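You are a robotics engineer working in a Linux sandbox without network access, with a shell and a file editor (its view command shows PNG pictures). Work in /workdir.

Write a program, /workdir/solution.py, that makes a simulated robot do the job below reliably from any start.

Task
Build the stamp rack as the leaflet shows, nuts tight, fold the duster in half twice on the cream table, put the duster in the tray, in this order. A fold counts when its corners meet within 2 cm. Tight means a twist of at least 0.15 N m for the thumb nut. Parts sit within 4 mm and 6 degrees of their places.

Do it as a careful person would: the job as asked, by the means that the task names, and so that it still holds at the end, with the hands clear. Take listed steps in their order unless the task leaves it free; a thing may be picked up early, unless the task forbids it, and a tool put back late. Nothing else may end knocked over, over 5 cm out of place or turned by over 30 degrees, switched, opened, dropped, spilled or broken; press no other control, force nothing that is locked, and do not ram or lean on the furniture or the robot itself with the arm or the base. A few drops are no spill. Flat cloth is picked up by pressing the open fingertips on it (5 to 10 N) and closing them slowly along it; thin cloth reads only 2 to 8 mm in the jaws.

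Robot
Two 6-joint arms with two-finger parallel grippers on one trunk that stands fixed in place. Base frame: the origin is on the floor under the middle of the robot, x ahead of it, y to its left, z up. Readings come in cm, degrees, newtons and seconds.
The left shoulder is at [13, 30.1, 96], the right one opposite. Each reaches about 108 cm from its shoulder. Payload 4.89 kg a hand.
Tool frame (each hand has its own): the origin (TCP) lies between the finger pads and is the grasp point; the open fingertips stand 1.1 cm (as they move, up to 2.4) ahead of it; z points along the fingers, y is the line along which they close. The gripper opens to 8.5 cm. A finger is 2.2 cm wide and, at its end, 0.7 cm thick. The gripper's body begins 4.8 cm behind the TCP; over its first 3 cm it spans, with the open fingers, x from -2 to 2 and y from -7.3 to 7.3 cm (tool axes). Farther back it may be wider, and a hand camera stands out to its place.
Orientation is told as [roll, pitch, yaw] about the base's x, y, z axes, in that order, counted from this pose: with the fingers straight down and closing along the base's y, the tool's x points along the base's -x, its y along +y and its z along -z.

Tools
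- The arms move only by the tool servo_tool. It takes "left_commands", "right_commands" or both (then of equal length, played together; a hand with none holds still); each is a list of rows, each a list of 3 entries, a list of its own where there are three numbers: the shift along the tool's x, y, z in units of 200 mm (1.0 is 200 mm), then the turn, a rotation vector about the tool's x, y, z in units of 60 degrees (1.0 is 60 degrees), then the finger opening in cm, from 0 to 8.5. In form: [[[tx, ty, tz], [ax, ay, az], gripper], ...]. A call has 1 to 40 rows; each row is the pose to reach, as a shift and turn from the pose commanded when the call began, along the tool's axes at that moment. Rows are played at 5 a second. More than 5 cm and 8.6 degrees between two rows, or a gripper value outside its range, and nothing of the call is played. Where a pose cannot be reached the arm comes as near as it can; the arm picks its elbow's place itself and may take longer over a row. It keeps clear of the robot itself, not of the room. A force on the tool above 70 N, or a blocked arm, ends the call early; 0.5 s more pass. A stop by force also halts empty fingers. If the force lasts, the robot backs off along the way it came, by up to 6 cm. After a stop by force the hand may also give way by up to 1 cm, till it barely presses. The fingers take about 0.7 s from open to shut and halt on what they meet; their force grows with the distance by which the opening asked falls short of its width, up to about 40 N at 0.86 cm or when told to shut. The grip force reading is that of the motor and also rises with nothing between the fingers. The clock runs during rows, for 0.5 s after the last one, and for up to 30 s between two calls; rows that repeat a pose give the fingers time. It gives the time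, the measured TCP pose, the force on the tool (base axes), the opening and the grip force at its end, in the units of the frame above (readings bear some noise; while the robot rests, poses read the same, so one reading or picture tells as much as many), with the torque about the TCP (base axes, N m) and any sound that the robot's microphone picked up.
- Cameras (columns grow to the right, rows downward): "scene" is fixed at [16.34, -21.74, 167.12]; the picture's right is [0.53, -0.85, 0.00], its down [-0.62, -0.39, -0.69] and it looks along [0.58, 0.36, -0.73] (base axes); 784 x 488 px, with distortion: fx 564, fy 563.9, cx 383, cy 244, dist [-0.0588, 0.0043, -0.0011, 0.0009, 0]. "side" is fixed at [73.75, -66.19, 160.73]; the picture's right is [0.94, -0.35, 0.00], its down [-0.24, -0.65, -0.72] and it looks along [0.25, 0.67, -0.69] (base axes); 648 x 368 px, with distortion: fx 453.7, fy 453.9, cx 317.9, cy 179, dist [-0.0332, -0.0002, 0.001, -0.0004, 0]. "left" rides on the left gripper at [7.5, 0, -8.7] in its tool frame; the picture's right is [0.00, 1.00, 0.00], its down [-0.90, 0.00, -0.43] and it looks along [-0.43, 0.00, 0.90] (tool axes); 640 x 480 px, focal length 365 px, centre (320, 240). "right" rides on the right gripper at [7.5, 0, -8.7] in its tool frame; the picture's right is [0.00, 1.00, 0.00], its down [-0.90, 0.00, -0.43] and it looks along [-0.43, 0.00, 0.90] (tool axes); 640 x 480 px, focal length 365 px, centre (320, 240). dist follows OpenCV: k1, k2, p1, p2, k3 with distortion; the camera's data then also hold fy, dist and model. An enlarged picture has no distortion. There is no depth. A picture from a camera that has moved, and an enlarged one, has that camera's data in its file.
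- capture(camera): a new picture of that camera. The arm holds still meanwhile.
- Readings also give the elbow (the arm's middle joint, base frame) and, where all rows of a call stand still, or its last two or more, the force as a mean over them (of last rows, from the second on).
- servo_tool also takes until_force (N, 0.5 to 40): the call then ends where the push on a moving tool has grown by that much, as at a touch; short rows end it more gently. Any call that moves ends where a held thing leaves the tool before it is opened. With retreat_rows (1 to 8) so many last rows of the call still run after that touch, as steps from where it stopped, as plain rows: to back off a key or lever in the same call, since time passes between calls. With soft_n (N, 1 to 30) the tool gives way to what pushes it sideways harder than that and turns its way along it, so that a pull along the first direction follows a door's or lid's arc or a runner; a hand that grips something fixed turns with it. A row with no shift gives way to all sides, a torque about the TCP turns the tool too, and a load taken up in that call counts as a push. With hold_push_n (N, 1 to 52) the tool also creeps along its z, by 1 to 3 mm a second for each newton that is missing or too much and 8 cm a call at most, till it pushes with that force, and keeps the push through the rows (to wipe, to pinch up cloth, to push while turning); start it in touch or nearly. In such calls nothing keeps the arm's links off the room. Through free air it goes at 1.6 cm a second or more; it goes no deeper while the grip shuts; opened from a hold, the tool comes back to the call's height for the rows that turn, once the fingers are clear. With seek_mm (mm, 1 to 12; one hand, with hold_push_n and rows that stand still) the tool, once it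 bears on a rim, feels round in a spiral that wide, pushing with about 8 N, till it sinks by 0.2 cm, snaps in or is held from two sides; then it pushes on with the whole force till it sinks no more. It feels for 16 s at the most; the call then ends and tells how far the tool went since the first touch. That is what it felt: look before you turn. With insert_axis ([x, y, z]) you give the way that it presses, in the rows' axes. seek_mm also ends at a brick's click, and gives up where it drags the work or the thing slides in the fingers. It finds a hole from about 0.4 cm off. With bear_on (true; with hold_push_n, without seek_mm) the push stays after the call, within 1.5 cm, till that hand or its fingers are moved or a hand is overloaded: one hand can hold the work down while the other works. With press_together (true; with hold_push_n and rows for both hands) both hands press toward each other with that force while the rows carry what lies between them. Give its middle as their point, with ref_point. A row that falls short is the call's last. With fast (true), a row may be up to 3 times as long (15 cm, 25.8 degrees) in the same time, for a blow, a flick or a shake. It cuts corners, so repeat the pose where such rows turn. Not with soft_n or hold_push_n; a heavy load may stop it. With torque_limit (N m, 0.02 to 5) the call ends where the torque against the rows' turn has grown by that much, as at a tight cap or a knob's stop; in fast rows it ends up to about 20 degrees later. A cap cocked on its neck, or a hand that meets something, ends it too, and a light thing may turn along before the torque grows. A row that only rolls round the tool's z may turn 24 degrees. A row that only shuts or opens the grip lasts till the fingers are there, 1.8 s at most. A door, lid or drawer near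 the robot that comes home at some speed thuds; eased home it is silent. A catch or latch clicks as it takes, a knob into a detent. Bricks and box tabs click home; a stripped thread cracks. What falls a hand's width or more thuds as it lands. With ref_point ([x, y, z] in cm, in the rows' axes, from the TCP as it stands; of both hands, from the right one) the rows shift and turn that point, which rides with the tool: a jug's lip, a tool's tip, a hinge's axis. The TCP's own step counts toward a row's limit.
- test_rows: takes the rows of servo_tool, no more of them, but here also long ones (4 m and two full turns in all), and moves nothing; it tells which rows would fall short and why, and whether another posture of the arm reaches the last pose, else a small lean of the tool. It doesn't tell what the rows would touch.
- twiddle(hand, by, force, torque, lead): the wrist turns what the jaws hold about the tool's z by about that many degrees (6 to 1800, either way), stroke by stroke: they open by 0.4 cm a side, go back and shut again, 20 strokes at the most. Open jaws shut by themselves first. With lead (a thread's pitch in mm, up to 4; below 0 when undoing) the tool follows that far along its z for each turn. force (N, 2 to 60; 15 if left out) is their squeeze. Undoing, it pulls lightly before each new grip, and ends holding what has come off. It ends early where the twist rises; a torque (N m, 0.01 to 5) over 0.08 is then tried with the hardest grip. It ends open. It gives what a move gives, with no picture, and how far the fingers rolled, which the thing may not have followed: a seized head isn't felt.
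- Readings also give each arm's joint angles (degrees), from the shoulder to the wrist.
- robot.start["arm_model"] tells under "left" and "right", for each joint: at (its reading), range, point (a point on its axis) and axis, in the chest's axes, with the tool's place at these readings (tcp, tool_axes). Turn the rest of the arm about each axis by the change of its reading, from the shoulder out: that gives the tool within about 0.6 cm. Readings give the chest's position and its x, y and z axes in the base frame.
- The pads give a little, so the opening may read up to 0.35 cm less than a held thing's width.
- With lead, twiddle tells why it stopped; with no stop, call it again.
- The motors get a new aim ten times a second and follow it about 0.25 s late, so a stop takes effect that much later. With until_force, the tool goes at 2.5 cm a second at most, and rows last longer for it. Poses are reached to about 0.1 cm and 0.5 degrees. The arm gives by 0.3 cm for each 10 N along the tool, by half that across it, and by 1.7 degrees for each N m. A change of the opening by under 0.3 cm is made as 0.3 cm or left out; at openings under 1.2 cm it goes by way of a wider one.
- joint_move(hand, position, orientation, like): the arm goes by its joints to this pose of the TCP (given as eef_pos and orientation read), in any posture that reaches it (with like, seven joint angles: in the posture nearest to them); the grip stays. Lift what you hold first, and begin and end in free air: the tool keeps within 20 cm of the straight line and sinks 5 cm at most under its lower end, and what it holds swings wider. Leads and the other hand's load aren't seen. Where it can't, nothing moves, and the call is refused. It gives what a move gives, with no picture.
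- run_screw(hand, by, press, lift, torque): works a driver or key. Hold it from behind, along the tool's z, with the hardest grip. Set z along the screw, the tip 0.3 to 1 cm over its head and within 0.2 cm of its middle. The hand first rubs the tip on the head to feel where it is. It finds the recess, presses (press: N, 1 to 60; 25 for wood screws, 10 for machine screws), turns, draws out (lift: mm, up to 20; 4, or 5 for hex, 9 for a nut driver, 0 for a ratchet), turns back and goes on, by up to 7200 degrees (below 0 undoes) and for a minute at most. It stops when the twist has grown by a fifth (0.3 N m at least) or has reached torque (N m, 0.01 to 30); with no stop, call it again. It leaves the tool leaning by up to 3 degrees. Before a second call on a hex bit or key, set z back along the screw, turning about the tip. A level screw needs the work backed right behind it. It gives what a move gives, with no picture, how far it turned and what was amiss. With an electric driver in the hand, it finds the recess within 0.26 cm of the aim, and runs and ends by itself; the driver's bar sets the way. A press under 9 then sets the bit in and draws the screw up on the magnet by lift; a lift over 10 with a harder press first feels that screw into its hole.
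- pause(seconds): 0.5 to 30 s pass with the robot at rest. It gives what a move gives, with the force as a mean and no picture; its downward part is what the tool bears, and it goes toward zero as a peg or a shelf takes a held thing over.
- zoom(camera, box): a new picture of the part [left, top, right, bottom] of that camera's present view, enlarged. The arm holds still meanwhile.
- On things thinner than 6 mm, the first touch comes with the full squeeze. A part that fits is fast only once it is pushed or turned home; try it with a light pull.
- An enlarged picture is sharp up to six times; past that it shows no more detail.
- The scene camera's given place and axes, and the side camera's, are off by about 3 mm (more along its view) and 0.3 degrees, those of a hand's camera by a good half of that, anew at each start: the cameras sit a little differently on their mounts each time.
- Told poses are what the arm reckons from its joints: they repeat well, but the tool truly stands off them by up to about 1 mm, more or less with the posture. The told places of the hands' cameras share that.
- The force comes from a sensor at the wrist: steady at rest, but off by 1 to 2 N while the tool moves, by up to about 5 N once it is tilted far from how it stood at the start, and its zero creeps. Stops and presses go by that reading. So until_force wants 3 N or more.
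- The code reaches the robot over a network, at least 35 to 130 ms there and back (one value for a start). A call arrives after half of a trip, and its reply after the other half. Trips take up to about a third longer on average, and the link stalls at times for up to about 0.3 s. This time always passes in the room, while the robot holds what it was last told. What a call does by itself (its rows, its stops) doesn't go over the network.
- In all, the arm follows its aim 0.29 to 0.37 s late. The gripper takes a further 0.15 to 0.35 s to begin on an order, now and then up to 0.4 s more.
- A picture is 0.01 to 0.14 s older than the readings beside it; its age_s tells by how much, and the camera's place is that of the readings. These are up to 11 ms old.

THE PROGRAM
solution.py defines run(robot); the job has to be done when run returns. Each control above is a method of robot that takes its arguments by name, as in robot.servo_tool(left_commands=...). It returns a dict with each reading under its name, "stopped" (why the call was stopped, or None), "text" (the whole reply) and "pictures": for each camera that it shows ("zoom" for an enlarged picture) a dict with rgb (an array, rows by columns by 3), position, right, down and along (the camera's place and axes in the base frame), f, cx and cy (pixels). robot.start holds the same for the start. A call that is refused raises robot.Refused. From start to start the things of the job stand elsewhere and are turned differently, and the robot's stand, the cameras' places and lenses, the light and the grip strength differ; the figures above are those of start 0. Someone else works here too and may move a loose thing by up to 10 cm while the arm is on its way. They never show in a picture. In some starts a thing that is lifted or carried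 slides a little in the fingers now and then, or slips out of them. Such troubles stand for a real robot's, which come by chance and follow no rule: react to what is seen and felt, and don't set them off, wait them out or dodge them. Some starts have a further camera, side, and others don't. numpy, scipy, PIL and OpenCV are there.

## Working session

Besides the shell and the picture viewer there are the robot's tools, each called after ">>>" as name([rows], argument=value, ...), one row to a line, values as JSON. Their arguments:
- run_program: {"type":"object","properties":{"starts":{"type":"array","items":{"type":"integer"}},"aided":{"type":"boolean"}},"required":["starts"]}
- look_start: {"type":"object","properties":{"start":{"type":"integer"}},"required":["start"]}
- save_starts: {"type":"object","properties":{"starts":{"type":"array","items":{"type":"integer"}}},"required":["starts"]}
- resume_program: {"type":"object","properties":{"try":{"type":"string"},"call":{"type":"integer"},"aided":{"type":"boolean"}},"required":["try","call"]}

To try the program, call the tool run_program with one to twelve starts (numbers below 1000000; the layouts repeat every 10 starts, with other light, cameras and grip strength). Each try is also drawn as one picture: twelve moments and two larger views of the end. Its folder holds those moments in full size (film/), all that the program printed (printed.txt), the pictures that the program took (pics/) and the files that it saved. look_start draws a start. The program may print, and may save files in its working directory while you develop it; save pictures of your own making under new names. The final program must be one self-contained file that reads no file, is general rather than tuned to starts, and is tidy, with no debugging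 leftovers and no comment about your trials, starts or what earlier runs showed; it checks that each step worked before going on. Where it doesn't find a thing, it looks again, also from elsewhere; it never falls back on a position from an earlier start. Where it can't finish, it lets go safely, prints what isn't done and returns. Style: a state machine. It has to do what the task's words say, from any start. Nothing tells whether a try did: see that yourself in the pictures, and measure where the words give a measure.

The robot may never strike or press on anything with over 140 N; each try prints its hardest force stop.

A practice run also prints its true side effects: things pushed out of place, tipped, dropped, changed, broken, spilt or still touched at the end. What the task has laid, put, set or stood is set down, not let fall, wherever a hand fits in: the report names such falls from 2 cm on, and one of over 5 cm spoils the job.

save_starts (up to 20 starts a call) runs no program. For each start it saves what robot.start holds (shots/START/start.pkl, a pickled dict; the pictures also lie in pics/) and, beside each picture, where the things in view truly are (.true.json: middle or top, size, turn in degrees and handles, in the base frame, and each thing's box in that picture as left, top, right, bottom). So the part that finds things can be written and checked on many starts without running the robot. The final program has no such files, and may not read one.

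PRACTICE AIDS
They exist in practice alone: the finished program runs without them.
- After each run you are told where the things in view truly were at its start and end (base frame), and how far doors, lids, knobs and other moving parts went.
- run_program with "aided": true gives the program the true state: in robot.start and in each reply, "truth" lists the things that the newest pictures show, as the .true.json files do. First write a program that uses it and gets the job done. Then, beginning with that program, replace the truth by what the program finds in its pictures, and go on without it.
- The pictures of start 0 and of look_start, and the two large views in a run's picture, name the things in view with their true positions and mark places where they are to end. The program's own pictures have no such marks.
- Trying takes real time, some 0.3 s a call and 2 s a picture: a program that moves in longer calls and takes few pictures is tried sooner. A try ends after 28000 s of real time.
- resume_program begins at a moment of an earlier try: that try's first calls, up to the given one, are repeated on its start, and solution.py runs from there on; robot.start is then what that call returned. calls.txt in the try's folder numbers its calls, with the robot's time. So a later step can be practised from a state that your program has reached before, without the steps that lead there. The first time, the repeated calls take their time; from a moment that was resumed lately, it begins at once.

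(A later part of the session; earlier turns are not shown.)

View /workdir/tmp/ends075.png

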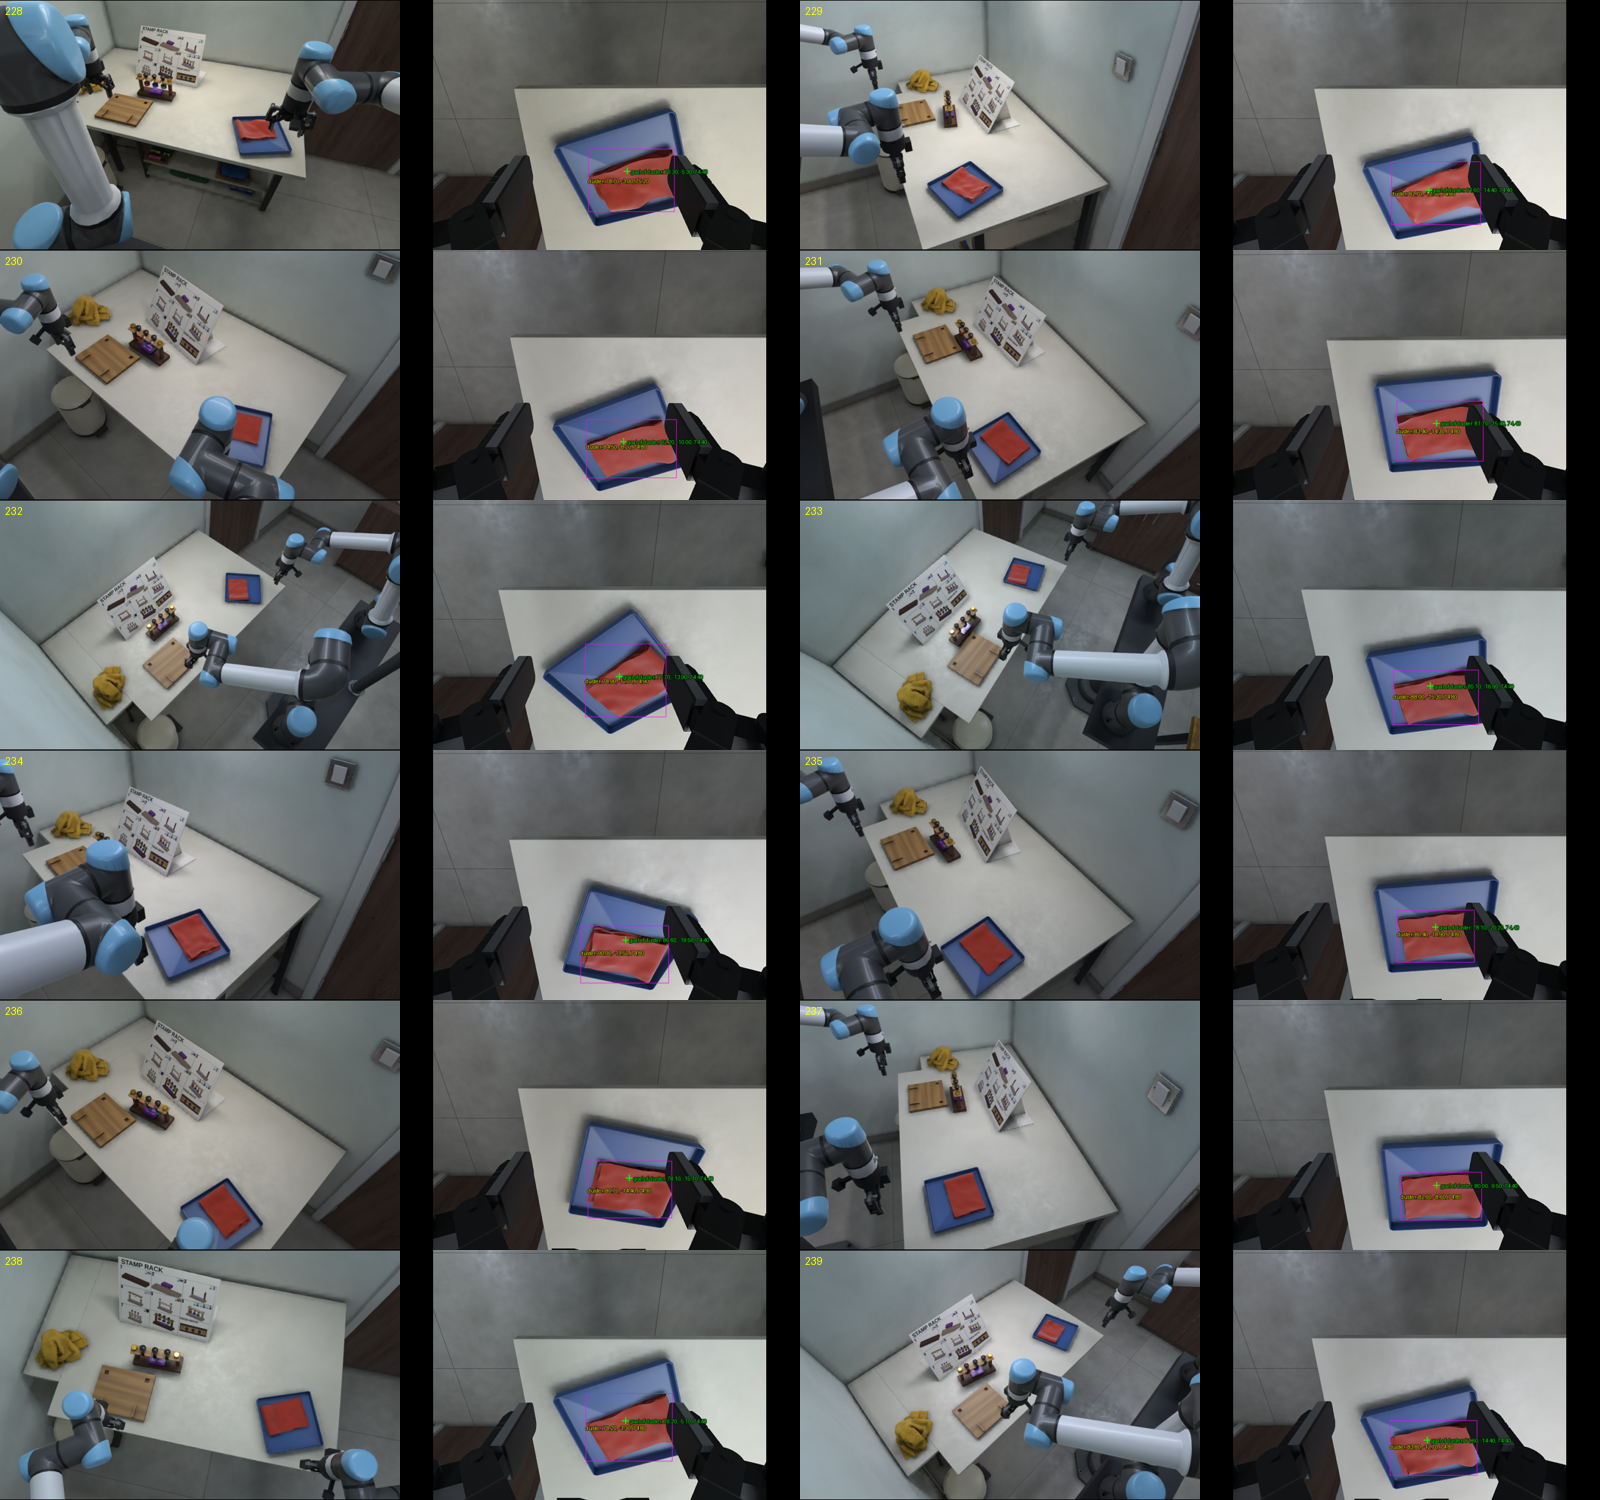

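```bash
cd /workdir && cmp solution.py runs/075_start239/solution.py && echo same; grep -n -i -E "\b(trial|tries|debug|todo|earlier run|start [0-9]+|truth)\b" solution.py; grep -n "print(" solution.py; python3 - <<'E'
from PIL import Image
W=Image.new('RGB',(1280,960))
for i,n in enumerate(['572_left','574_left','584_right','589_right']):
    W.paste(Image.open(f'runs/075_start239/pics/{n}.png').convert('RGB'),((i%2)*640,(i//2)*480))
W.save('tmp/m239.png')
E
```

```text
same
572:    def settle(self, arm, goal, point=(0.0, 0.0, 0.0), tolerance=0.04, tries=5):
574:        for _ in range(tries):
1534:        self.rig.settle(arm, near, tolerance=0.08, tries=2)
1811:    def hold_at(self, frame, point=(0.0, 0.0, 0.0), tries=4):
1817:        self.rig.settle(self.arm, goal, apply(self.hold, point), tries=tries)
1840:            self.hold_at(at(-out, entry + 0.5, 1), pivot, tries=2)
1883:        self.hold_at(shifted(target, 0.7 * self.arm.aim[:3, 1] + Z * (place.entry + 0.5)), tries=0)
1901:        arm, turned, tries = self.arm, 0.0, 4
1902:        while tries:
1915:            tries -= bool(bears)
1951:        self.hold_at(shifted(target, 4.2 * front + Z * place.entry), Z * COLLAR_UNDER, tries=3)
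2751:                print(f"{state.__name__}: {setback}")
2757:        print(f"Not done: {', '.join(self.undone)}." if self.undone else "The job is done.")
```

View /workdir/tmp/m239.png

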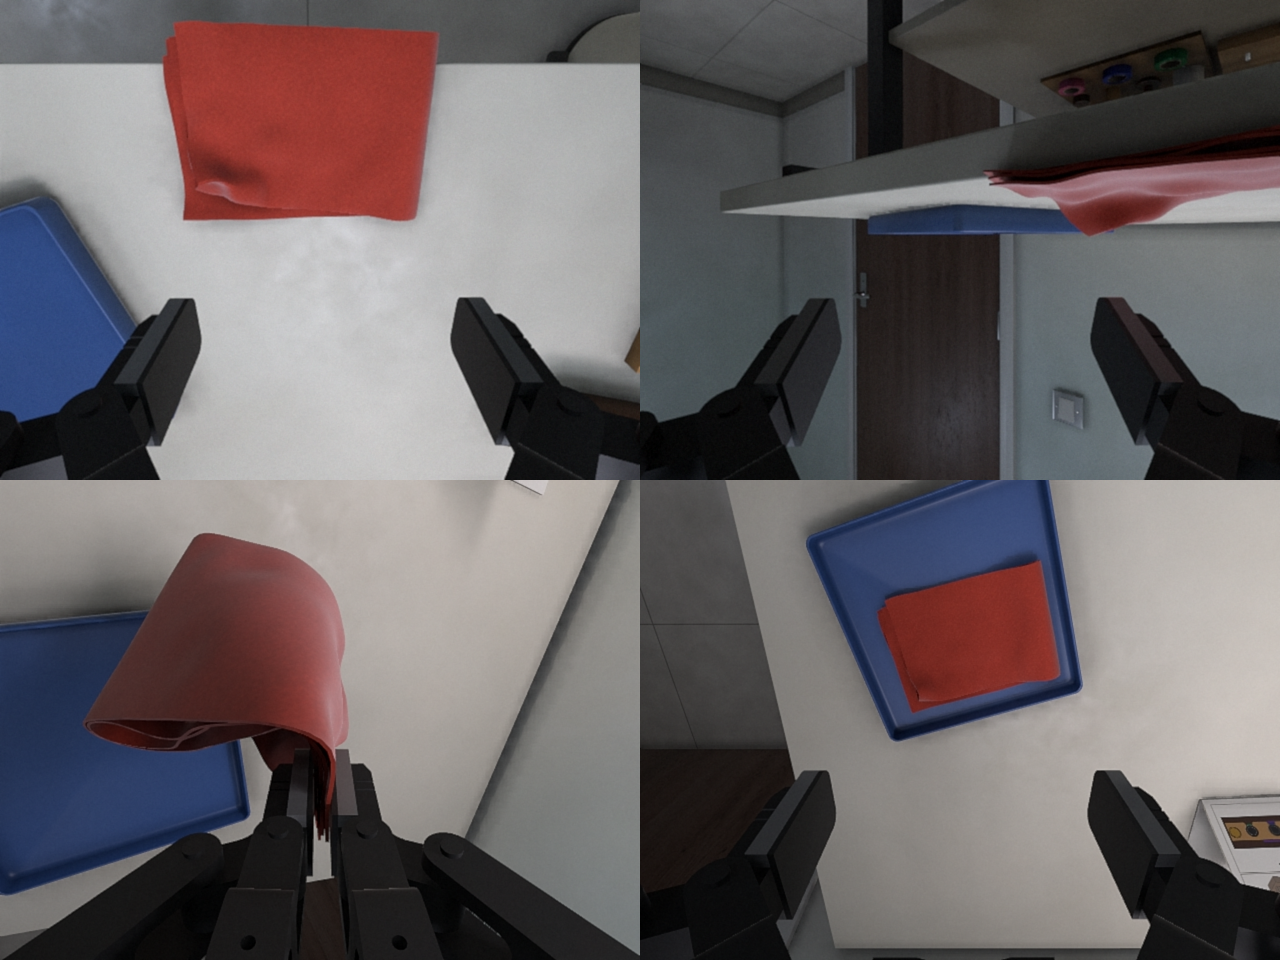

